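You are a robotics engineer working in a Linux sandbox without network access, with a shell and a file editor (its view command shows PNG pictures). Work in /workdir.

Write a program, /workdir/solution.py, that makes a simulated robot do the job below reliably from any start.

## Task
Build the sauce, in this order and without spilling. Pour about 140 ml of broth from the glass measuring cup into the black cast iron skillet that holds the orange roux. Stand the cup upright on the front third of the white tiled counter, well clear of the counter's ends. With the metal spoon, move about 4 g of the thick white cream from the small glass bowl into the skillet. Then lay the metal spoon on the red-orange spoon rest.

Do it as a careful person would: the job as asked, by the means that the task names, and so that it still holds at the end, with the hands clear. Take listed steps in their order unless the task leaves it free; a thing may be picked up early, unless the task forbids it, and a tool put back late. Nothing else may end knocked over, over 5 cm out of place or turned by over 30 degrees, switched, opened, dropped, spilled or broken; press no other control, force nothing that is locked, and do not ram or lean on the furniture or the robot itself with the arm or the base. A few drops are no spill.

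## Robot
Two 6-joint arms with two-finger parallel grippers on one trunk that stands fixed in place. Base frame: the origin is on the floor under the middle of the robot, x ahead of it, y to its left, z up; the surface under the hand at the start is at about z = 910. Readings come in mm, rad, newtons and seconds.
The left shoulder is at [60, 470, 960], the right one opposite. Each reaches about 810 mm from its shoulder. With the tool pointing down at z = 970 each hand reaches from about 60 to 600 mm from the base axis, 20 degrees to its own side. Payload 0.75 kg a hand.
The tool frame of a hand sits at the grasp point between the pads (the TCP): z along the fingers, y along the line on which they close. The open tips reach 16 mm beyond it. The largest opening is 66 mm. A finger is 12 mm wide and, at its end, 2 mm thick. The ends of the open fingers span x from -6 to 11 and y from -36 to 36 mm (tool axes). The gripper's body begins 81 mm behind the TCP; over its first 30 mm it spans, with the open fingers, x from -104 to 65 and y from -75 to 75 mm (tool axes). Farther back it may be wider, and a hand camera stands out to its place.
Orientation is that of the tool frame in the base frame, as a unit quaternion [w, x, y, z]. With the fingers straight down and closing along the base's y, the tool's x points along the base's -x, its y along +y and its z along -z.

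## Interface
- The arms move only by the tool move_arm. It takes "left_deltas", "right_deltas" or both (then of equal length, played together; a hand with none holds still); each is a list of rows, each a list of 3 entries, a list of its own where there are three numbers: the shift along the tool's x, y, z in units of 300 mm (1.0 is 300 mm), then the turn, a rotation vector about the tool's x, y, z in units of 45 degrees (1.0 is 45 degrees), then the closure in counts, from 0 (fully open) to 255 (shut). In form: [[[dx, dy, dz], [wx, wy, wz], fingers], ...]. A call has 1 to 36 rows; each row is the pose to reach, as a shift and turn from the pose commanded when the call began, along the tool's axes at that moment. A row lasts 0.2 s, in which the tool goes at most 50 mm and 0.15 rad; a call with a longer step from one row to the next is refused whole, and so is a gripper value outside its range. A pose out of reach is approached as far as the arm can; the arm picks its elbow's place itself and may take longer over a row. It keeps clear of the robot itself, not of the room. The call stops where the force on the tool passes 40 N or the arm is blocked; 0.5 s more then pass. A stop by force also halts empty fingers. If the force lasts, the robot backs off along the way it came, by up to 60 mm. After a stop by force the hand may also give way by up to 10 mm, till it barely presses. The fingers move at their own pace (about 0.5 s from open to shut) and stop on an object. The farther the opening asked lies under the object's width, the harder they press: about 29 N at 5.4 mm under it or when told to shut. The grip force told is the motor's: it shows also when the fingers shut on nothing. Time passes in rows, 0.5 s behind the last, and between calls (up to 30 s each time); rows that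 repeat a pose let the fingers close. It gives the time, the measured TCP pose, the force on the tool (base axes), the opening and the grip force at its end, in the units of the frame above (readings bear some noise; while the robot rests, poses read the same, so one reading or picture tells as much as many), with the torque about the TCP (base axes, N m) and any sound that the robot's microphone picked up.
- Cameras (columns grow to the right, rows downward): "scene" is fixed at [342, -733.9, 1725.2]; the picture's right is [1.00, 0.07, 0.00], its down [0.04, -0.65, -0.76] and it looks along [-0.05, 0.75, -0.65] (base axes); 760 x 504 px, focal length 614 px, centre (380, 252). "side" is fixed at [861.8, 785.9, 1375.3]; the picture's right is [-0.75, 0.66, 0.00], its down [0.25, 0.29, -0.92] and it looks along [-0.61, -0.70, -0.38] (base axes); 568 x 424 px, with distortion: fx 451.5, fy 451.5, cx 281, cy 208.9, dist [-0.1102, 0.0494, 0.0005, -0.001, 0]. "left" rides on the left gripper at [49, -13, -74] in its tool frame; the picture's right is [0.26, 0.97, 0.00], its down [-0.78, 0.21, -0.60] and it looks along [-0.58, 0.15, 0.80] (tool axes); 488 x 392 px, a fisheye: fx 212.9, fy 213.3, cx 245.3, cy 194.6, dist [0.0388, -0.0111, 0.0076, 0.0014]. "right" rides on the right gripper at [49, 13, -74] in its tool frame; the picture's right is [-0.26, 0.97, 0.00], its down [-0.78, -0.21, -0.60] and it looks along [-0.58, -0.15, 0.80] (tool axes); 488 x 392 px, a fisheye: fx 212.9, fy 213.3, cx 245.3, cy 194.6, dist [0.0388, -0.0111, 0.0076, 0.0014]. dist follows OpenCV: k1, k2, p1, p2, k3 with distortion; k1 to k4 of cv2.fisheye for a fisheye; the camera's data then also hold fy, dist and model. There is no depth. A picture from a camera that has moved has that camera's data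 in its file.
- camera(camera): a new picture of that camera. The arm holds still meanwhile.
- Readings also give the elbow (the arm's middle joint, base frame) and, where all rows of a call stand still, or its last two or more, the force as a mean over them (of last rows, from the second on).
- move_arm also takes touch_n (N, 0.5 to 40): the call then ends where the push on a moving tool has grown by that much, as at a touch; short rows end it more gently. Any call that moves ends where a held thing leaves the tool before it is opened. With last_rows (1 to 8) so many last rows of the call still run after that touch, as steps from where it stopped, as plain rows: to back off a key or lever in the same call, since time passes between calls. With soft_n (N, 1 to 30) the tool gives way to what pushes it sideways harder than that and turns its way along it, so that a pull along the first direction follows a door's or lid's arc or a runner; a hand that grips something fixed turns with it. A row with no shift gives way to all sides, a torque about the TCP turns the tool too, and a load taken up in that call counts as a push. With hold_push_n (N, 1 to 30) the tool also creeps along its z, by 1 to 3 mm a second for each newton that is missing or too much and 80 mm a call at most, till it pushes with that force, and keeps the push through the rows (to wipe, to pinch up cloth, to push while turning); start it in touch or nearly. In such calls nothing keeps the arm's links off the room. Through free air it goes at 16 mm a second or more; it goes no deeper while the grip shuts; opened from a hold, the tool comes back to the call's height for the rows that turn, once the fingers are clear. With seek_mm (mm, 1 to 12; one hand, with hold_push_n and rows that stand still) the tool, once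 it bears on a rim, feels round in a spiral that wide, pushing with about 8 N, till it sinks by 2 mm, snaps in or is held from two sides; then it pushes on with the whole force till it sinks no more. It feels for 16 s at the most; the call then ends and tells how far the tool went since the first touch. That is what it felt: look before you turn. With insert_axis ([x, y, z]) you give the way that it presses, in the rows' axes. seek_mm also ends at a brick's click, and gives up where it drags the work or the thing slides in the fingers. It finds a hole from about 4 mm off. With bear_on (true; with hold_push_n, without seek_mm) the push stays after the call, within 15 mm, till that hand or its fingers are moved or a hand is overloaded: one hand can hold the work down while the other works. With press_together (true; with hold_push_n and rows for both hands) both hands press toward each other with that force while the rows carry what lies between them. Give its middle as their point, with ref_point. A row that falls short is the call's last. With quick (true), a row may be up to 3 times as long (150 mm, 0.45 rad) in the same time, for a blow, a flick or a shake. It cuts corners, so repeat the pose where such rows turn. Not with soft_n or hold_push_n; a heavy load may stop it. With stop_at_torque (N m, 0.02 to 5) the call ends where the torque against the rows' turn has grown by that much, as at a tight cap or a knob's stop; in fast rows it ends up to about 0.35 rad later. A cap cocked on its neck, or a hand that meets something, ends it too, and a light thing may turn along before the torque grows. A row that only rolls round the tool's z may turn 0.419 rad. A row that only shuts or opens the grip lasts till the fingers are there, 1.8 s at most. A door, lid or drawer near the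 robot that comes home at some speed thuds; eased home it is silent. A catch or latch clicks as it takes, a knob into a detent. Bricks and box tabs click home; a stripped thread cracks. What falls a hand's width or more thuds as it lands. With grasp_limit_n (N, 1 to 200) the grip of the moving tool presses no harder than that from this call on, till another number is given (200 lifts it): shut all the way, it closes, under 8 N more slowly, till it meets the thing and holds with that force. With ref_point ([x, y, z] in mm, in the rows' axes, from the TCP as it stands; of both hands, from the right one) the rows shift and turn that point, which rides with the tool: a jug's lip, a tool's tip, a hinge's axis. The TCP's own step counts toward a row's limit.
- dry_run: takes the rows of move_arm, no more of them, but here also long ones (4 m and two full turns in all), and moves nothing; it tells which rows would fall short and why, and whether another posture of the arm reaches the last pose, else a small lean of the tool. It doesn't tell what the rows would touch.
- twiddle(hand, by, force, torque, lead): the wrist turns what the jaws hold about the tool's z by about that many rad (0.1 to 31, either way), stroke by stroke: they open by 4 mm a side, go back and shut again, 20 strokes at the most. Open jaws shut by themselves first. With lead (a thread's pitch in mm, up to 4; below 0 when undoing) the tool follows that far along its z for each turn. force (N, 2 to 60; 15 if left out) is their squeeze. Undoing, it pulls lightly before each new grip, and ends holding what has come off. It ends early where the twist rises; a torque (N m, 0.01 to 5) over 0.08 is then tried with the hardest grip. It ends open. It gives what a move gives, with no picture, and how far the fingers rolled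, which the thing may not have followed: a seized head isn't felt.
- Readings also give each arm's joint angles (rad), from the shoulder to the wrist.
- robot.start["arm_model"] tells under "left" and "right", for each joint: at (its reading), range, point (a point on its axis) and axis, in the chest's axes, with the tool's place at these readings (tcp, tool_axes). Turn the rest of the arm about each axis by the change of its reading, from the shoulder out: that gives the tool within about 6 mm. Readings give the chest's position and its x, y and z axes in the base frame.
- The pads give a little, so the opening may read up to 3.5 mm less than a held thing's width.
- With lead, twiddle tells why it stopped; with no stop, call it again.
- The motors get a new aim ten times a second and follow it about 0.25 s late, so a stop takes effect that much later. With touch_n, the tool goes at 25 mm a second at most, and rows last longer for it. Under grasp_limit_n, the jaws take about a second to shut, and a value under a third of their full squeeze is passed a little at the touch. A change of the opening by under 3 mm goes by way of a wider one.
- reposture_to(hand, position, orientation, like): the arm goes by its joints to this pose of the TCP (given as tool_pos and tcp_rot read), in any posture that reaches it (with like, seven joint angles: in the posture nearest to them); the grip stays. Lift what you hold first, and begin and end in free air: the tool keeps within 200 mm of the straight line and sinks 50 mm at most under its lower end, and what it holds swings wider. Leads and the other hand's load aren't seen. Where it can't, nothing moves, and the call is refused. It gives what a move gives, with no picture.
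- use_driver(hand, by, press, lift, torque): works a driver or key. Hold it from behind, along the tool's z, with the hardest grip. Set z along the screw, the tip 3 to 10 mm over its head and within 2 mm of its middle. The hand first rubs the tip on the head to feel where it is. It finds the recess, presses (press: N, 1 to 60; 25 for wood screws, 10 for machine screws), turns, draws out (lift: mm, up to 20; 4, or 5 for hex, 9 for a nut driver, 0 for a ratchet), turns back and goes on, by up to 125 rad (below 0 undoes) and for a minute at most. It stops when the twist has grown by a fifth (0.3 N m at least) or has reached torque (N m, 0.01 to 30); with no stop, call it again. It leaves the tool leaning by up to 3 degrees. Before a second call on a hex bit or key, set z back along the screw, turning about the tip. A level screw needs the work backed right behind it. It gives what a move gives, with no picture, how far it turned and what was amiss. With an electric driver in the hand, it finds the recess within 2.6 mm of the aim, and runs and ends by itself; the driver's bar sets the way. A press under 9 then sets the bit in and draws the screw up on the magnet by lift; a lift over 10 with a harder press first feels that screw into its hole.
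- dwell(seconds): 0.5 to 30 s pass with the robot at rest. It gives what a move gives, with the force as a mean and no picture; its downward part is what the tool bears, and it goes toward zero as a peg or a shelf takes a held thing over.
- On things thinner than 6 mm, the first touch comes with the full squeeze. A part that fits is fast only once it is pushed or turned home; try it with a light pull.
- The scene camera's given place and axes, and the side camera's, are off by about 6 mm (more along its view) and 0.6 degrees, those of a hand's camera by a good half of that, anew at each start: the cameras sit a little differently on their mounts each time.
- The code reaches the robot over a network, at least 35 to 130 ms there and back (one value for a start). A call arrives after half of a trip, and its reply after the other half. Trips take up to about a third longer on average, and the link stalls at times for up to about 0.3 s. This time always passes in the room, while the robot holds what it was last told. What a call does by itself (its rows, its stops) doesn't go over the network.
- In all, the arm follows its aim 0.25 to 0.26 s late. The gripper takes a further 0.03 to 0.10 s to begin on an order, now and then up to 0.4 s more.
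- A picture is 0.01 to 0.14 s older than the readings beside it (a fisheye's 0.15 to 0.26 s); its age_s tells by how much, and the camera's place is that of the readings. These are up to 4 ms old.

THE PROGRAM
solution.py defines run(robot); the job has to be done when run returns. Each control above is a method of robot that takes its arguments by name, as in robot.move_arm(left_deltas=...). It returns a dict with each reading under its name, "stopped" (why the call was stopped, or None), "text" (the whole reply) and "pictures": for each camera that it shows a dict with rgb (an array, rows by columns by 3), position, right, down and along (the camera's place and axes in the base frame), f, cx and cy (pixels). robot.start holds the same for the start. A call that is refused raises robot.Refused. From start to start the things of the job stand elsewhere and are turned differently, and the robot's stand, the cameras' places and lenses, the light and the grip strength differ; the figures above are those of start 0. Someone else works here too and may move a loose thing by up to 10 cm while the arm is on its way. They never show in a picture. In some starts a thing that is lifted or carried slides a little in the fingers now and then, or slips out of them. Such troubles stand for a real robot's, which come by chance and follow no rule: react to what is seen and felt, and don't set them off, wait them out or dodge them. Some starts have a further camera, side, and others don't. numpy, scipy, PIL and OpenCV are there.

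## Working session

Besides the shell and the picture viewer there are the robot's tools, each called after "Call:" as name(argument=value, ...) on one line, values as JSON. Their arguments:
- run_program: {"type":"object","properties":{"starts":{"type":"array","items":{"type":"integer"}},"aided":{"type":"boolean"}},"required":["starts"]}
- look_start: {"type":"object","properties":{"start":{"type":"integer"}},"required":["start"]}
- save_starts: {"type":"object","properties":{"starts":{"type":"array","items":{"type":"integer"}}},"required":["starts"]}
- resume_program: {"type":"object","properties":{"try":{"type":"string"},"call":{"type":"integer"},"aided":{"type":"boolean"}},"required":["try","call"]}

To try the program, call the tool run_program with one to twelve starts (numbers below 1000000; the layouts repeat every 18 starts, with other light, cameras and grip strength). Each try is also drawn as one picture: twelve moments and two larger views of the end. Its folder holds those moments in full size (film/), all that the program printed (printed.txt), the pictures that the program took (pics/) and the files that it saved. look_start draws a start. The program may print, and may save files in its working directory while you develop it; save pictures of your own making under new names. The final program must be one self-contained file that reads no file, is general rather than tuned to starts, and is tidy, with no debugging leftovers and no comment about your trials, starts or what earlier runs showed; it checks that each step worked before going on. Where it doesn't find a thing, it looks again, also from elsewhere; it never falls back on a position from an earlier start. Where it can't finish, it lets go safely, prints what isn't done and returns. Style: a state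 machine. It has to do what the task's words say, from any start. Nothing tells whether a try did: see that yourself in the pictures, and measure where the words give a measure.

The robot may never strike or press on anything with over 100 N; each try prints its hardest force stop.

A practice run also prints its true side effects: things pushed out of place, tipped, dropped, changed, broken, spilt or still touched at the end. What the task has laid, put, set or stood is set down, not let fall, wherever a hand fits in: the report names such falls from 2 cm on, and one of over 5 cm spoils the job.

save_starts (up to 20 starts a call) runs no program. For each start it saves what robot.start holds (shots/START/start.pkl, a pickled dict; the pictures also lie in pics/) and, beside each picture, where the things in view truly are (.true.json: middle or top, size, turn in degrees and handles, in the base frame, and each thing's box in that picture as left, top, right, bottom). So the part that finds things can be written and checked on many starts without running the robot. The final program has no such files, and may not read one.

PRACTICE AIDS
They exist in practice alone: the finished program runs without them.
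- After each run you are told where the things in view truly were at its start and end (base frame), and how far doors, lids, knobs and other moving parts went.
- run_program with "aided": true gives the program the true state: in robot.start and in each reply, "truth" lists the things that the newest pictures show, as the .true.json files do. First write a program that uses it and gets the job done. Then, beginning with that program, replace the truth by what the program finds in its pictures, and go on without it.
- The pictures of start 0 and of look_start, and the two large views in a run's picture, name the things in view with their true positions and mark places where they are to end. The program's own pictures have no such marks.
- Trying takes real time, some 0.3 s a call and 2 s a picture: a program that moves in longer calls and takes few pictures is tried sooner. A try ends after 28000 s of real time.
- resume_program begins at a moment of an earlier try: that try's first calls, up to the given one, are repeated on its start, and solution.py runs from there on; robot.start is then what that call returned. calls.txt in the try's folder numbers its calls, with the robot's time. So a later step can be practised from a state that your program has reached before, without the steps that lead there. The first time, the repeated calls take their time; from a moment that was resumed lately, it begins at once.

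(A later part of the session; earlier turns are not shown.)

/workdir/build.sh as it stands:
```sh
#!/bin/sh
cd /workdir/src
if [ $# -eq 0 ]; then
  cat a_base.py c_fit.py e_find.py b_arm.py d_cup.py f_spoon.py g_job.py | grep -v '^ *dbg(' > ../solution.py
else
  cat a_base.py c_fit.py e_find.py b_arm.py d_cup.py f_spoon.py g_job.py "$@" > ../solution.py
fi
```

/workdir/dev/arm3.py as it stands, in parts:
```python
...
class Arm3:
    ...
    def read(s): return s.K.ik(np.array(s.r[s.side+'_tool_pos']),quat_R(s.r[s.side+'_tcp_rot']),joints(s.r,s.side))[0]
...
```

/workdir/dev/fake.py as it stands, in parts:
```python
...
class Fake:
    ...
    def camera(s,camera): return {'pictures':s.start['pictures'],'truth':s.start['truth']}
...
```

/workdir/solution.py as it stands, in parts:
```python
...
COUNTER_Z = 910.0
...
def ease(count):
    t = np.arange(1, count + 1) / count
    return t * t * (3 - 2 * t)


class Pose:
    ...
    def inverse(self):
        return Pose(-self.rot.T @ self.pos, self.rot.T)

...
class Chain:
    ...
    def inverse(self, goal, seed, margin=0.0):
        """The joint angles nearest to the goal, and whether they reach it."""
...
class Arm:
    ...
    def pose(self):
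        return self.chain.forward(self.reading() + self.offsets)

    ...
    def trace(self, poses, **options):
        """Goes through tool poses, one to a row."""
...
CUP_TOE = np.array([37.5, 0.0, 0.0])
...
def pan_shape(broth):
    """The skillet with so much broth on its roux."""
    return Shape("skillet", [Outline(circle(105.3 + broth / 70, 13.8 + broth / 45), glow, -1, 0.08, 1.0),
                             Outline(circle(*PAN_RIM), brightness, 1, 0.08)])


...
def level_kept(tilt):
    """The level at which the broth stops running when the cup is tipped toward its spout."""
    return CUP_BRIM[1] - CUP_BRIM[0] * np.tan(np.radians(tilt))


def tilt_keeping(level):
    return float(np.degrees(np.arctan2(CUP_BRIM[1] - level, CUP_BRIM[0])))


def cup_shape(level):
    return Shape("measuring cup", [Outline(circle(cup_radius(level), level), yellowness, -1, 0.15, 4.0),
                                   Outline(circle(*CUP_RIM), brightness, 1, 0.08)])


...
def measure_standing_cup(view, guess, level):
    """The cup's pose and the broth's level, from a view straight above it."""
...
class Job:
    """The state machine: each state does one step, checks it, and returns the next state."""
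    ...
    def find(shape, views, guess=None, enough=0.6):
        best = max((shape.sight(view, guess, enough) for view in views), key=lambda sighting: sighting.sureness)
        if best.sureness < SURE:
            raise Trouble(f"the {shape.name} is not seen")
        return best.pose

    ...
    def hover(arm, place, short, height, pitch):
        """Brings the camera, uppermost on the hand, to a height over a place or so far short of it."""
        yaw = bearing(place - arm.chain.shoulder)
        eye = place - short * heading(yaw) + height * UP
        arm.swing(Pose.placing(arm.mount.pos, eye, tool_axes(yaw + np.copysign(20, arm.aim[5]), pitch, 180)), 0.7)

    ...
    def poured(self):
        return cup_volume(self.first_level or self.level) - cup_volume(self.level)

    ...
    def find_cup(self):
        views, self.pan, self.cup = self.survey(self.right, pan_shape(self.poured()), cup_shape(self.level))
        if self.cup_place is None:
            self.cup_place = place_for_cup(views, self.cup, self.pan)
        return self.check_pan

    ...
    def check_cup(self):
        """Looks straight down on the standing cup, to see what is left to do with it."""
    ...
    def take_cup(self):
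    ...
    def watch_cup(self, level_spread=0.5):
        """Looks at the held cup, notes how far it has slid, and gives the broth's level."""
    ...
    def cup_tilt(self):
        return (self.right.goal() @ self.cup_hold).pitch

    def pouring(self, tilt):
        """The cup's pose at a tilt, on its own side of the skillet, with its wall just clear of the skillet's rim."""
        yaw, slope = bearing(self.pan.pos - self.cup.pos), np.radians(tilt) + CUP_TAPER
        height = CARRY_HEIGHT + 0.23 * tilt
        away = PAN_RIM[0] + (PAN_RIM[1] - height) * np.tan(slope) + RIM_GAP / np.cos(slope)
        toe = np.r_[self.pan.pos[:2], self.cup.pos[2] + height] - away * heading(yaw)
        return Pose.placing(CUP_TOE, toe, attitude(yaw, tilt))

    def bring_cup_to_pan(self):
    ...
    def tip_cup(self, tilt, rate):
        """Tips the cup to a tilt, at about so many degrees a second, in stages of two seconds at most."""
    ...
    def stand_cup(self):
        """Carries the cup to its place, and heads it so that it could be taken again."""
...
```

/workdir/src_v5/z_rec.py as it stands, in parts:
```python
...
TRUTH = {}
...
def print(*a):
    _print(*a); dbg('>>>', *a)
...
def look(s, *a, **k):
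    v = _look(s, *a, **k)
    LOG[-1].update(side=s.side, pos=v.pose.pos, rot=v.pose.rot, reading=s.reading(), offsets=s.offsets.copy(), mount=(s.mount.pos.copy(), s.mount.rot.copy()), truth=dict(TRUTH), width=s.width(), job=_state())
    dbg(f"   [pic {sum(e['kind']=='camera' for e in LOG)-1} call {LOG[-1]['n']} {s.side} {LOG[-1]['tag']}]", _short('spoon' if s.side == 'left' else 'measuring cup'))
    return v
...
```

View /workdir/dev/m2.png

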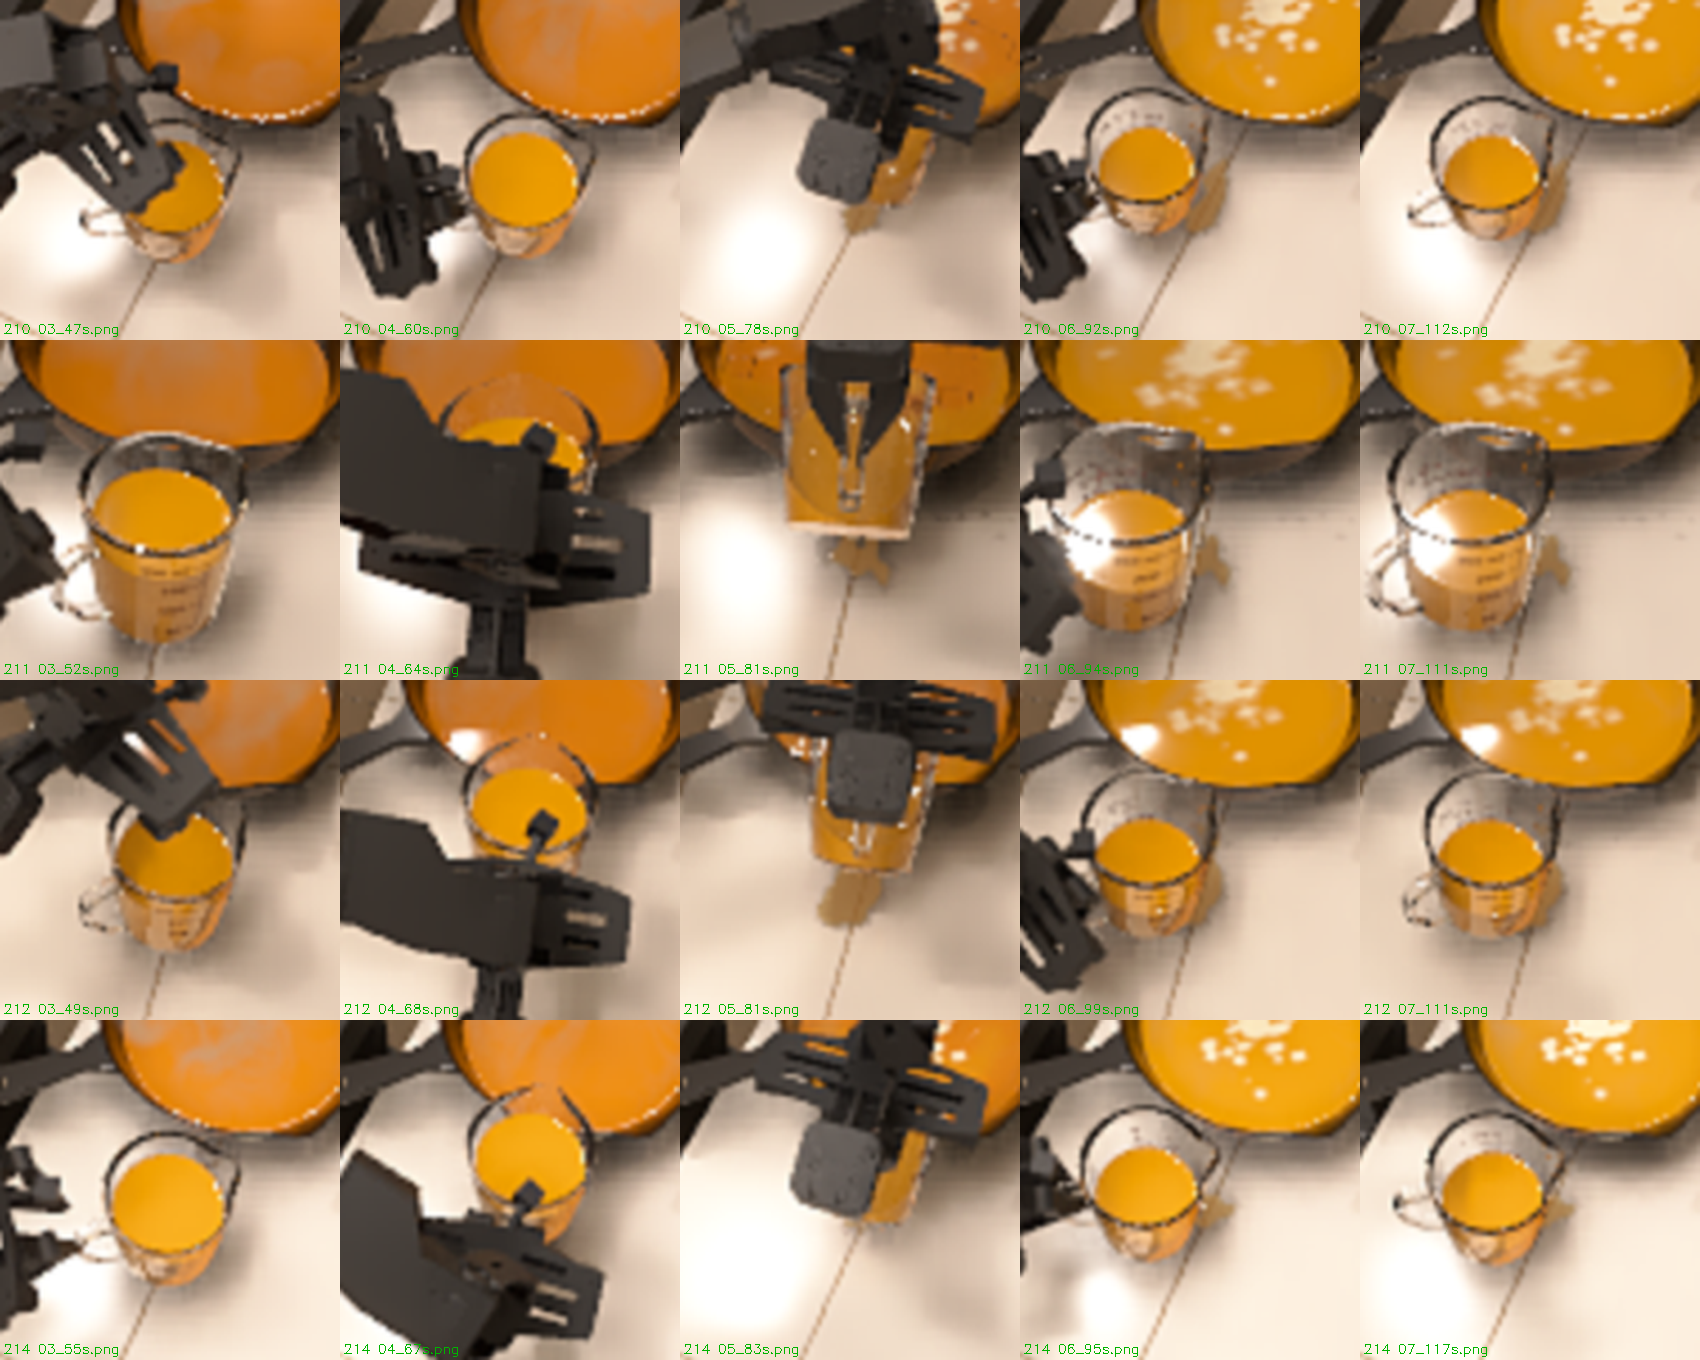

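View /workdir/dev/m1.png

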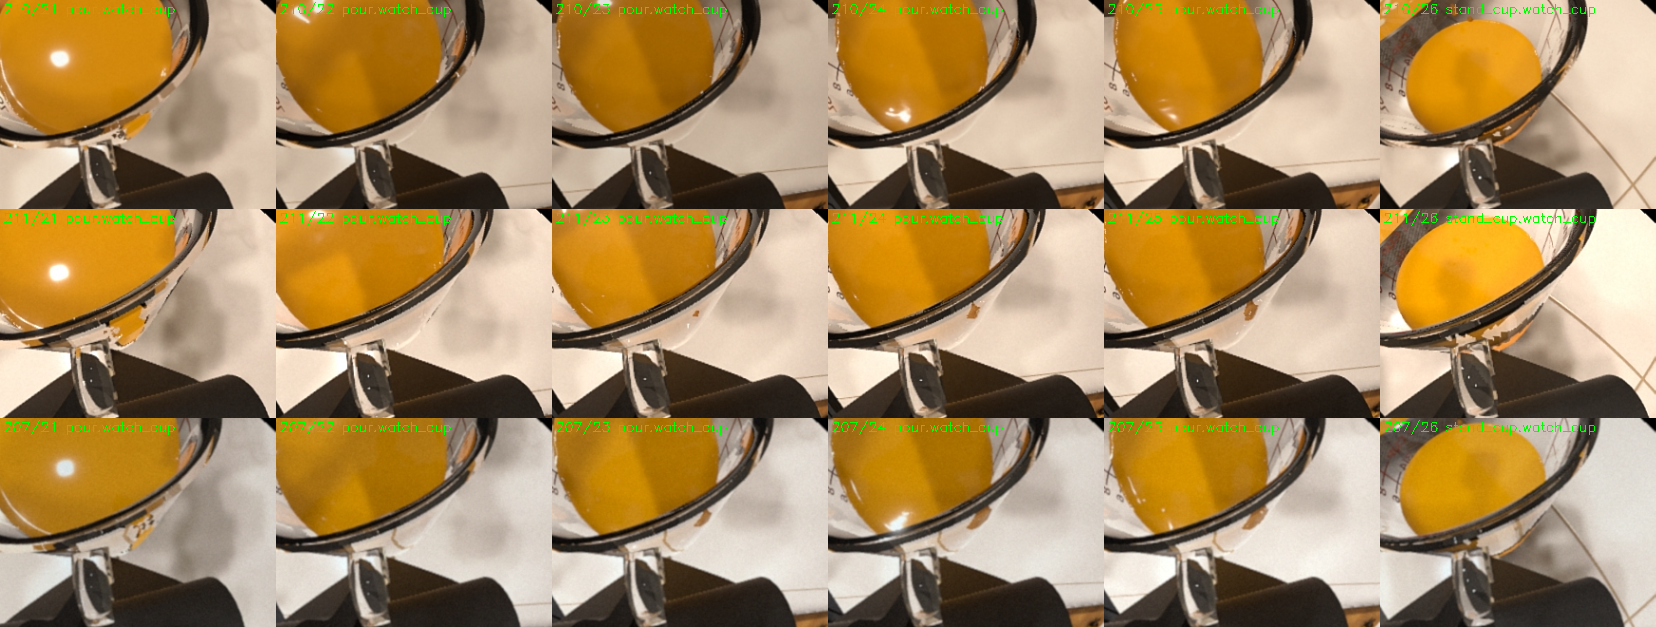

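```bash
cd /workdir; cat > src/x11.py <<'E'


def _run(robot):
    job = Job(robot); arm = job.right
    plan = {(386, 420): 'fast', (425, 351): 'medium', (443, 355): 'slow', (364, 165): 'late', (375, 319): 'slow',
            (314, 255): 'fast', (447, 331): 'medium', (255, 311): 'late'}
    c = TRUTH['spoon']['centre'][:2] if 'spoon' in TRUTH else (0, 0)
    kind = plan[min(plan, key=lambda k: np.hypot(k[0] - c[0], k[1] - c[1]))]
    print('variant', kind)
    job.watch_pan = lambda: False
    job.find_cup()
    job.hover(arm, job.pan.pos, 120, 270, 50)
    job.pan = job.find(pan_shape(0), [arm.look()], job.pan)
    job.check_cup()
    while job.take_cup().__name__ == 'check_cup':
        job.check_cup()
    job.bring_cup_to_pan()
    job.tip_cup(tilt_keeping(job.level) - 5, 12)
    job.watch_cup()
    def tip(tilt, seconds, hold=0, even=False):
        start, n = job.cup_tilt(), int(round(seconds * 5))
        shares = np.arange(1, n + 1) / n if even else ease(n)
        arm.trace([job.pouring(start + (tilt - start) * t) @ job.cup_hold.inverse() for t in shares], hold=hold, learn=False)
    def note():
        job.level = min(job.level, level_kept((arm.pose() @ job.cup_hold).pitch)); job.level = job.watch_cup(3)
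        robot.camera(camera='scene'); print('tilt', round(job.cup_tilt(), 1), TRUTH['measuring cup']['tilt'], 'poured', round(job.poured()))
    toe = job.pouring(38)(CUP_TOE)
    if kind == 'slow':
        tip(26, 0.8); tip(33, 7, even=True); note(); tip(10, 2)
    elif kind == 'fast':
        tip(47, 1.6, hold=8); note(); tip(20, 1.4)
    elif kind == 'medium':
        tip(46, 4, hold=1, even=True); note(); tip(20, 2.2)
    else:
        tip(39, 1.6, hold=2); note(); tip(45, 6, even=True); note(); tip(20, 2.2)
    job.tip_cup(0, 14)
    job.cup_place[1] -= 110
    job.stand_cup()
    job.hover(arm, np.r_[toe[:2], COUNTER_Z], 0, 230, 72)
    arm.look()
    job.check_cup = None
    job.hover(arm, job.cup.pos, 0, 255, 72)
    view = arm.look()
    _, job.level = measure_standing_cup(view, job.find(cup_shape(job.level), [view], job.cup), job.level)
    print('standing', round(job.poured()))
E
./build.sh z_rec.py x11.py; python -c "import ast;ast.parse(open('solution.py').read())"
```

```text
(no output)
```

Call:
run_program(starts=[210,211,212,214,213,215,219,206], aided=true)

```text
start 210: the program ran to its end; ended at 69 s after 48 calls; force stops 0; side effects: none; picture: runs/049_start210/film.png
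truly, at the start (base frame, mm): measuring cup middle [420.0, -160.0, 959.0], turned -135.0 degrees; cast iron skillet middle [365.0, 15.0, 935.0], turned -135.0 degrees; front counter top [400.0, -70.0, 910.0], turned -90.0 degrees; spoon middle [386.0, 420.0, 919.0], turned 165.0 degrees; prep bowl middle [430.0, 260.0, 932.0], turned -90.0 degrees; spoon rest middle [410.0, 535.0, 917.0], turned -90.0 degrees; roasted chilli middle [593.0, -496.0, 938.0], turned 50.0 degrees; roasted chilli middle [596.0, -391.0, 938.0], turned -52.0 degrees; roasted chilli middle [659.0, -525.0, 938.0], turned 125.0 degrees; roasted chilli middle [666.0, -411.0, 939.0], turned -110.0 degrees; wooden board middle [665.0, -515.0, 919.0], turned -89.0 degrees
truly, at the end (base frame, mm): measuring cup middle [387.0, -267.0, 959.0], turned -134.0 degrees; cast iron skillet middle [365.0, 15.0, 935.0], turned -135.0 degrees; front counter top [400.0, -70.0, 910.0], turned -90.0 degrees; spoon middle [386.0, 420.0, 919.0], turned 165.0 degrees; prep bowl middle [430.0, 260.0, 932.0], turned -90.0 degrees; spoon rest middle [410.0, 535.0, 917.0], turned -90.0 degrees; roasted chilli middle [596.0, -391.0, 938.0], turned -52.0 degrees; roasted chilli middle [593.0, -496.0, 938.0], turned 50.0 degrees; roasted chilli middle [666.0, -411.0, 939.0], turned -110.0 degrees; cooker dial middle [718.0, -174.0, 977.0], turned to 0.0 degrees (shut 0.0, open 120.0); roasted chilli middle [659.0, -525.0, 938.0], turned 125.0 degrees; wooden board middle [665.0, -515.0, 919.0], turned -89.0 degrees; top drawer middle [505.0, 480.0, 780.0], slid to 0.0 (shut 0.0, open 475.0)
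truly, parts that move: top drawer slides from 0 (shut) to 475 (open) mm: 0 at the start, 0 to 0 on the way, 0 at the end; cooker dial turns from 0 (shut) to 120 (open) degrees: 0 at the start, 0 to 0 on the way, 0 at the end
variant fast
tilt 46.9 46 poured 113
standing 119
wall 443 began 05:33:24

start 211: the program ran to its end; ended at 71 s after 48 calls; force stops 0; side effects: none; picture: runs/049_start211/film.png
truly, at the start (base frame, mm): measuring cup middle [420.0, -210.0, 959.0], turned -135.0 degrees; cast iron skillet middle [365.0, -35.0, 935.0], turned -135.0 degrees; front counter top [400.0, -120.0, 910.0], turned -90.0 degrees; spoon middle [425.0, 351.0, 919.0], turned 147.0 degrees; prep bowl middle [430.0, 210.0, 932.0], turned -90.0 degrees; spoon rest middle [410.0, 485.0, 917.0], turned -90.0 degrees; roasted chilli middle [596.0, -441.0, 938.0], turned -52.0 degrees; roasted chilli middle [593.0, -546.0, 938.0], turned 50.0 degrees; roasted chilli middle [666.0, -461.0, 939.0], turned -110.0 degrees; roasted chilli middle [659.0, -575.0, 938.0], turned 125.0 degrees; wooden board middle [665.0, -565.0, 919.0], turned -89.0 degrees
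truly, at the end (base frame, mm): measuring cup middle [386.0, -318.0, 959.0], turned -141.0 degrees; cast iron skillet middle [365.0, -35.0, 935.0], turned -135.0 degrees; front counter top [400.0, -120.0, 910.0], turned -90.0 degrees; spoon middle [425.0, 351.0, 919.0], turned 147.0 degrees; prep bowl middle [430.0, 210.0, 932.0], turned -90.0 degrees; spoon rest middle [410.0, 485.0, 917.0], turned -90.0 degrees; roasted chilli middle [596.0, -441.0, 938.0], turned -52.0 degrees; roasted chilli middle [593.0, -546.0, 938.0], turned 50.0 degrees; roasted chilli middle [666.0, -461.0, 939.0], turned -110.0 degrees; cooker dial middle [718.0, -224.0, 977.0], turned to 0.0 degrees (shut 0.0, open 120.0); roasted chilli middle [734.0, -439.0, 936.0], turned -78.0 degrees; roasted chilli middle [659.0, -575.0, 938.0], turned 125.0 degrees; wooden board middle [665.0, -565.0, 919.0], turned -89.0 degrees; top drawer middle [505.0, 430.0, 780.0], slid to 0.0 (shut 0.0, open 475.0)
truly, parts that move: top drawer slides from 0 (shut) to 475 (open) mm: 0 at the start, 0 to 0 on the way, 0 at the end; cooker dial turns from 0 (shut) to 120 (open) degrees: 0 at the start, 0 to 0 on the way, 0 at the end
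variant medium
tilt 46.1 45 poured 89
standing 103
wall 463 began 05:32:09

start 212: the program ran to its end; ended at 77 s after 49 calls; force stops 0; side effects: none; picture: runs/049_start212/film.png
truly, at the start (base frame, mm): measuring cup middle [420.0, -210.0, 959.0], turned -135.0 degrees; cast iron skillet middle [365.0, -35.0, 935.0], turned -135.0 degrees; front counter top [400.0, -120.0, 910.0], turned -90.0 degrees; spoon middle [443.0, 355.0, 919.0], turned -23.0 degrees; prep bowl middle [430.0, 210.0, 932.0], turned -90.0 degrees; spoon rest middle [410.0, 485.0, 917.0], turned -90.0 degrees; roasted chilli middle [596.0, -441.0, 938.0], turned -52.0 degrees; roasted chilli middle [593.0, -546.0, 938.0], turned 50.0 degrees; roasted chilli middle [666.0, -461.0, 939.0], turned -110.0 degrees; roasted chilli middle [659.0, -575.0, 938.0], turned 125.0 degrees; wooden board middle [665.0, -565.0, 919.0], turned -89.0 degrees
truly, at the end (base frame, mm): measuring cup middle [384.0, -316.0, 959.0], turned -140.0 degrees; cast iron skillet middle [365.0, -35.0, 935.0], turned -135.0 degrees; front counter top [400.0, -120.0, 910.0], turned -90.0 degrees; spoon middle [443.0, 355.0, 919.0], turned -23.0 degrees; prep bowl middle [430.0, 210.0, 932.0], turned -90.0 degrees; spoon rest middle [410.0, 485.0, 917.0], turned -90.0 degrees; roasted chilli middle [596.0, -441.0, 938.0], turned -52.0 degrees; roasted chilli middle [593.0, -546.0, 938.0], turned 50.0 degrees; roasted chilli middle [666.0, -461.0, 939.0], turned -110.0 degrees; cooker dial middle [718.0, -224.0, 977.0], turned to 0.0 degrees (shut 0.0, open 120.0); roasted chilli middle [659.0, -575.0, 938.0], turned 125.0 degrees; wooden board middle [665.0, -565.0, 919.0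], turned -89.0 degrees; top drawer middle [505.0, 430.0, 780.0], slid to 0.0 (shut 0.0, open 475.0)
truly, parts that move: top drawer slides from 0 (shut) to 475 (open) mm: 0 at the start, 0 to 0 on the way, 0 at the end; cooker dial turns from 0 (shut) to 120 (open) degrees: 0 at the start, 0 to 0 on the way, 0 at the end
variant slow
tilt 32.9 33 poured 28
standing 19
wall 568 began 05:32:09

start 214: the program ran to its end; ended at 80 s after 52 calls; force stops 0; side effects: none; picture: runs/049_start214/film.png
truly, at the start (base frame, mm): measuring cup middle [420.0, -360.0, 959.0], turned -135.0 degrees; cast iron skillet middle [365.0, -185.0, 935.0], turned -135.0 degrees; front counter top [400.0, -270.0, 910.0], turned -90.0 degrees; spoon middle [364.0, 165.0, 919.0], turned -7.0 degrees; prep bowl middle [430.0, 60.0, 932.0], turned -90.0 degrees; spoon rest middle [410.0, 335.0, 917.0], turned -90.0 degrees
truly, at the end (base frame, mm): measuring cup middle [383.0, -464.0, 959.0], turned -165.0 degrees; cast iron skillet middle [365.0, -185.0, 935.0], turned -135.0 degrees; front counter top [400.0, -270.0, 910.0], turned -90.0 degrees; spoon middle [364.0, 165.0, 919.0], turned -7.0 degrees; prep bowl middle [430.0, 60.0, 932.0], turned -90.0 degrees; spoon rest middle [410.0, 335.0, 917.0], turned -90.0 degrees; roasted chilli middle [596.0, -591.0, 938.0], turned -52.0 degrees; roasted chilli middle [593.0, -696.0, 938.0], turned 50.0 degrees; roasted chilli middle [666.0, -611.0, 939.0], turned -110.0 degrees; stove oven dial middle [312.0, 635.0, 833.0], turned to 0.0 degrees (shut 0.0, open 260.0); cooker dial middle [718.0, -374.0, 977.0], turned to 0.0 degrees (shut 0.0, open 120.0); burner grate middle [480.0, 715.0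, 909.0], turned -90.0 degrees; roasted chilli middle [734.0, -590.0, 936.0], turned -78.0 degrees; roasted chilli middle [659.0, -725.0, 938.0], turned 125.0 degrees; wooden board middle [665.0, -715.0, 919.0], turned -89.0 degrees
truly, parts that move: stove oven dial turns from 0 (shut) to 260 (open) degrees: 0 at the start, 0 to 0 on the way, 0 at the end; cooker dial turns from 0 (shut) to 120 (open) degrees: 0 at the start, 0 to 0 on the way, 0 at the end
variant late
tilt 39.1 38 poured 52
tilt 45.1 44 poured 97
standing 106
wall 606 began 05:33:19

start 213: the program ran to its end; ended at 62 s after 38 calls; force stops 0; side effects: broth cup is still touched; picture: runs/049_start213/film.png
truly, at the start (base frame, mm): measuring cup middle [370.0, -210.0, 959.0], turned -135.0 degrees; cast iron skillet middle [315.0, -35.0, 935.0], turned -135.0 degrees; front counter top [350.0, -120.0, 910.0], turned -90.0 degrees; spoon middle [375.0, 319.0, 919.0], turned 6.0 degrees; prep bowl middle [380.0, 210.0, 932.0], turned -90.0 degrees; spoon rest middle [378.0, 474.0, 917.0], turned 90.0 degrees; roasted chilli middle [546.0, -441.0, 938.0], turned -52.0 degrees; roasted chilli middle [543.0, -546.0, 938.0], turned 50.0 degrees; roasted chilli middle [616.0, -461.0, 939.0], turned -110.0 degrees; roasted chilli middle [609.0, -575.0, 938.0], turned 125.0 degrees; wooden board middle [615.0, -565.0, 919.0], turned -89.0 degrees; roasted chilli middle [684.0, -439.0, 936.0], turned -78.0 degrees; roasted chilli middle [678.0, -562.0, 937.0], turned 68.0 degrees
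truly, at the end (base frame, mm): measuring cup middle [331.0, -313.0, 960.0], turned -133.0 degrees; cast iron skillet middle [315.0, -35.0, 935.0], turned -135.0 degrees; front counter top [350.0, -120.0, 910.0], turned -90.0 degrees; spoon middle [375.0, 319.0, 919.0], turned 6.0 degrees; prep bowl middle [380.0, 210.0, 932.0], turned -90.0 degrees; spoon rest middle [378.0, 474.0, 917.0], turned 90.0 degrees; roasted chilli middle [546.0, -441.0, 938.0], turned -52.0 degrees; roasted chilli middle [543.0, -546.0, 938.0], turned 50.0 degrees; roasted chilli middle [616.0, -461.0, 939.0], turned -110.0 degrees; roasted chilli middle [609.0, -575.0, 938.0], turned 125.0 degrees; wooden board middle [615.0, -565.0, 919.0], turned -89.0 degrees; cooker dial middle [668.0, -224.0, 977.0], turned to 0.0 degrees (shut 0.0, open 120.0); roasted chilli middle [684.0, -439.0, 936.0], turned -78.0 degrees; top drawer middle [455.0, 430.0, 780.0], slid to 0.0 (shut 0.0, open 475.0); sausage slice middle [645.0, 427.0, 935.0], turned -23.0 degrees; roasted chilli middle [678.0, -562.0, 937.0], turned 68.0 degrees
truly, parts that move: top drawer slides from 0 (shut) to 475 (open) mm: 0 at the start, 0 to 0 on the way, 0 at the end; cooker dial turns from 0 (shut) to 120 (open) degrees: 0 at the start, 0 to 0 on the way, 0 at the end
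variant slow
tilt 33.0 33 poured 36
Traceback (most recent call last):
  File "solution.py", line 1639, in run
    _run(Recorder(robot))
    ~~~~^^^^^^^^^^^^^^^^^
  File "solution.py", line 1683, in _run
    job.stand_cup()
    ~~~~~~~~~~~~~^^
  File "solution.py", line 1247, in stand_cup
    self.level = self.watch_cup(2)
                 ~~~~~~~~~~~~~~^^^
  File "solution.py", line 1166, in watch_cup
    self.feel_cup()
    ~~~~~~~~~~~~~^^
  File "solution.py", line 1162, in feel_cup
    raise Trouble("the cup's handle has slipped from behind the pads")
<run_path>.Trouble: the cup's handle has slipped from behind the pads

wall 521 began 05:31:58

start 215: the program ran to its end; ended at 71 s after 47 calls; force stops 0; side effects: none; picture: runs/049_start215/film.png
truly, at the start (base frame, mm): measuring cup middle [370.0, -310.0, 959.0], turned -135.0 degrees; cast iron skillet middle [315.0, -135.0, 935.0], turned -135.0 degrees; front counter top [350.0, -220.0, 910.0], turned -90.0 degrees; spoon middle [314.0, 255.0, 919.0], turned -176.0 degrees; prep bowl middle [380.0, 110.0, 932.0], turned -90.0 degrees; spoon rest middle [315.0, 360.0, 917.0], turned -99.0 degrees
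truly, at the end (base frame, mm): measuring cup middle [333.0, -415.0, 959.0], turned -155.0 degrees; cast iron skillet middle [315.0, -135.0, 935.0], turned -135.0 degrees; front counter top [350.0, -220.0, 910.0], turned -90.0 degrees; spoon middle [314.0, 255.0, 919.0], turned -176.0 degrees; prep bowl middle [380.0, 110.0, 932.0], turned -90.0 degrees; spoon rest middle [315.0, 360.0, 917.0], turned -99.0 degrees; roasted chilli middle [546.0, -541.0, 938.0], turned -52.0 degrees; roasted chilli middle [543.0, -646.0, 938.0], turned 50.0 degrees; roasted chilli middle [616.0, -561.0, 939.0], turned -110.0 degrees; cooker dial middle [668.0, -324.0, 977.0], turned to 0.0 degrees (shut 0.0, open 120.0); stove oven dial middle [262.0, 685.0, 833.0], turned to 0.0 degrees (shut 0.0, open 260.0); roasted chilli middle [684.0, -540.0, 936.0], turned -78.0 degrees; burner grate middle [430.0, 765.0, 909.0], turned -90.0 degrees; roasted chilli middle [609.0, -675.0, 938.0], turned 125.0 degrees; wooden board middle [615.0, -665.0, 919.0], turned -89.0 degrees; top drawer middle [456.0, 330.0, 780.0], slid to 0.0 (shut 0.0, open 475.0)
truly, parts that move: stove oven dial turns from 0 (shut) to 260 (open) degrees: 0 at the start, 0 to 0 on the way, 0 at the end; top drawer slides from 0 (shut) to 475 (open) mm: 0 at the start, 0 to 0 on the way, 0 at the end; cooker dial turns from 0 (shut) to 120 (open) degrees: 0 at the start, 0 to 0 on the way, 0 at the end
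variant fast
tilt 47.2 47 poured 115
standing 118
wall 443 began 05:33:27

start 219: the program ran to its end; ended at 73 s after 47 calls; force stops 0; side effects: none; picture: runs/049_start219/film.png
truly, at the start (base frame, mm): measuring cup middle [420.0, -260.0, 959.0], turned -135.0 degrees; cast iron skillet middle [365.0, -85.0, 935.0], turned -135.0 degrees; front counter top [400.0, -170.0, 910.0], turned -90.0 degrees; spoon middle [447.0, 331.0, 919.0], turned -166.0 degrees; prep bowl middle [430.0, 160.0, 932.0], turned -90.0 degrees; spoon rest middle [410.0, 435.0, 917.0], turned -90.0 degrees; roasted chilli middle [596.0, -491.0, 938.0], turned -52.0 degrees; roasted chilli middle [593.0, -596.0, 938.0], turned 50.0 degrees; roasted chilli middle [666.0, -511.0, 939.0], turned -110.0 degrees; roasted chilli middle [659.0, -625.0, 938.0], turned 125.0 degrees
truly, at the end (base frame, mm): measuring cup middle [383.0, -367.0, 959.0], turned -149.0 degrees; cast iron skillet middle [365.0, -85.0, 935.0], turned -135.0 degrees; front counter top [400.0, -170.0, 910.0], turned -90.0 degrees; spoon middle [447.0, 331.0, 919.0], turned -166.0 degrees; prep bowl middle [430.0, 160.0, 932.0], turned -90.0 degrees; spoon rest middle [410.0, 435.0, 917.0], turned -90.0 degrees; roasted chilli middle [596.0, -491.0, 938.0], turned -52.0 degrees; roasted chilli middle [593.0, -596.0, 938.0], turned 50.0 degrees; roasted chilli middle [666.0, -511.0, 939.0], turned -110.0 degrees; cooker dial middle [718.0, -274.0, 977.0], turned to 0.0 degrees (shut 0.0, open 120.0); roasted chilli middle [734.0, -489.0, 936.0], turned -78.0 degrees; roasted chilli middle [659.0, -625.0, 938.0], turned 125.0 degrees; wooden board middle [665.0, -615.0, 919.0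], turned -89.0 degrees
truly, parts that move: top drawer slides from 0 (shut) to 475 (open) mm: 0 at the start, 0 to 0 on the way, 0 at the end; cooker dial turns from 0 (shut) to 120 (open) degrees: 0 at the start, 0 to 0 on the way, 0 at the end
variant medium
tilt 45.8 45 poured 95
standing 105
wall 520 began 05:32:07

start 206: the program ran to its end; ended at 75 s after 51 calls; force stops 0; side effects: none; picture: runs/049_start206/film.png
truly, at the start (base frame, mm): measuring cup middle [370.0, -210.0, 959.0], turned -135.0 degrees; cast iron skillet middle [315.0, -35.0, 935.0], turned -135.0 degrees; front counter top [350.0, -120.0, 910.0], turned -90.0 degrees; spoon middle [255.0, 311.0, 919.0], turned 84.0 degrees; prep bowl middle [399.0, 310.0, 932.0], turned -18.0 degrees; spoon rest middle [342.0, 500.0, 917.0], turned -89.0 degrees; roasted chilli middle [546.0, -441.0, 938.0], turned -52.0 degrees; roasted chilli middle [543.0, -546.0, 938.0], turned 50.0 degrees; roasted chilli middle [616.0, -461.0, 939.0], turned -110.0 degrees; roasted chilli middle [609.0, -575.0, 938.0], turned 125.0 degrees; wooden board middle [615.0, -565.0, 919.0], turned -89.0 degrees; roasted chilli middle [684.0, -439.0, 936.0], turned -78.0 degrees; roasted chilli middle [678.0, -562.0, 937.0], turned 68.0 degrees
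truly, at the end (base frame, mm): measuring cup middle [342.0, -316.0, 959.0], turned -137.0 degrees; cast iron skillet middle [315.0, -35.0, 935.0], turned -135.0 degrees; front counter top [350.0, -120.0, 910.0], turned -90.0 degrees; spoon middle [255.0, 311.0, 919.0], turned 84.0 degrees; prep bowl middle [399.0, 310.0, 932.0], turned -18.0 degrees; spoon rest middle [342.0, 500.0, 917.0], turned -89.0 degrees; roasted chilli middle [546.0, -441.0, 938.0], turned -52.0 degrees; roasted chilli middle [543.0, -546.0, 938.0], turned 50.0 degrees; roasted chilli middle [616.0, -461.0, 939.0], turned -110.0 degrees; cooker dial middle [668.0, -224.0, 977.0], turned to 0.0 degrees (shut 0.0, open 120.0); roasted chilli middle [684.0, -439.0, 936.0], turned -78.0 degrees; roasted chilli middle [609.0, -575.0, 938.0], turned 125.0 degrees; wooden board middle [615.0, -565.0, 919.0], turned -89.0 degrees; top drawer middle [455.0, 430.0, 780.0], slid to 0.0 (shut 0.0, open 475.0); sausage slice middle [645.0, 427.0, 935.0], turned -23.0 degrees
truly, parts that move: top drawer slides from 0 (shut) to 475 (open) mm: 0 at the start, 0 to 0 on the way, 0 at the end; cooker dial turns from 0 (shut) to 120 (open) degrees: 0 at the start, 0 to 0 on the way, 0 at the end
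variant late
tilt 38.9 39 poured 47
tilt 45.1 45 poured 103
standing 109
wall 596 began 05:33:23
```

```bash
cd /workdir; ./build.sh; md5sum solution.py dev/final_a.py; ls runs | tail -12; cat dev/mont.py; cat src/x11.py 2>/dev/null || find . -name x11.py
```

```text
8ca47c8c1881942aec2357643dd5bd18  solution.py
8ca47c8c1881942aec2357643dd5bd18  dev/final_a.py
048_start216
048_start217
048_start218
048_start219
049_start206
049_start210
049_start211
049_start212
049_start213
049_start214
049_start215
049_start219
import sys,cv2,numpy as np
out=sys.argv[1]; cols=int(sys.argv[2]); sc=float(sys.argv[3]); ims=[]
for f in sys.argv[4:]:
    im=cv2.imread(f); im=cv2.resize(im,None,fx=sc,fy=sc,interpolation=cv2.INTER_AREA if sc<1 else cv2.INTER_CUBIC)
    cv2.putText(im,f.split('/')[-1],(5,18),0,0.55,(0,255,255),1); ims.append(im)
h=max(i.shape[0] for i in ims); w=max(i.shape[1] for i in ims)
rows=-(-len(ims)//cols); M=np.zeros((rows*h,cols*w,3),np.uint8)
for k,i in enumerate(ims): M[k//cols*h:k//cols*h+i.shape[0],k%cols*w:k%cols*w+i.shape[1]]=i
cv2.imwrite(out,M)


def _run(robot):
    job = Job(robot); arm = job.right
    plan = {(386, 420): 'fast', (425, 351): 'medium', (443, 355): 'slow', (364, 165): 'late', (375, 319): 'slow',
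            (314, 255): 'fast', (447, 331): 'medium', (255, 311): 'late'}
    c = TRUTH['spoon']['centre'][:2] if 'spoon' in TRUTH else (0, 0)
    kind = plan[min(plan, key=lambda k: np.hypot(k[0] - c[0], k[1] - c[1]))]
    print('variant', kind)
    job.watch_pan = lambda: False
    job.find_cup()
    job.hover(arm, job.pan.pos, 120, 270, 50)
    job.pan = job.find(pan_shape(0), [arm.look()], job.pan)
    job.check_cup()
    while job.take_cup().__name__ == 'check_cup':
        job.check_cup()
    job.bring_cup_to_pan()
    job.tip_cup(tilt_keeping(job.level) - 5, 12)
    job.watch_cup()
    def tip(tilt, seconds, hold=0, even=False):
        start, n = job.cup_tilt(), int(round(seconds * 5))
        shares = np.arange(1, n + 1) / n if even else ease(n)
        arm.trace([job.pouring(start + (tilt - start) * t) @ job.cup_hold.inverse() for t in shares], hold=hold, learn=False)
    def note():
        job.level = min(job.level, level_kept((arm.pose() @ job.cup_hold).pitch)); job.level = job.watch_cup(3)
        robot.camera(camera='scene'); print('tilt', round(job.cup_tilt(), 1), TRUTH['measuring cup']['tilt'], 'poured', round(job.poured()))
    toe = job.pouring(38)(CUP_TOE)
    if kind == 'slow':
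        tip(26, 0.8); tip(33, 7, even=True); note(); tip(10, 2)
    elif kind == 'fast':
        tip(47, 1.6, hold=8); note(); tip(20, 1.4)
    elif kind == 'medium':
        tip(46, 4, hold=1, even=True); note(); tip(20, 2.2)
    else:
        tip(39, 1.6, hold=2); note(); tip(45, 6, even=True); note(); tip(20, 2.2)
    job.tip_cup(0, 14)
    job.cup_place[1] -= 110
    job.stand_cup()
    job.hover(arm, np.r_[toe[:2], COUNTER_Z], 0, 230, 72)
    arm.look()
    job.check_cup = None
    job.hover(arm, job.cup.pos, 0, 255, 72)
    view = arm.look()
    _, job.level = measure_standing_cup(view, job.find(cup_shape(job.level), [view], job.cup), job.level)
    print('standing', round(job.poured()))
```

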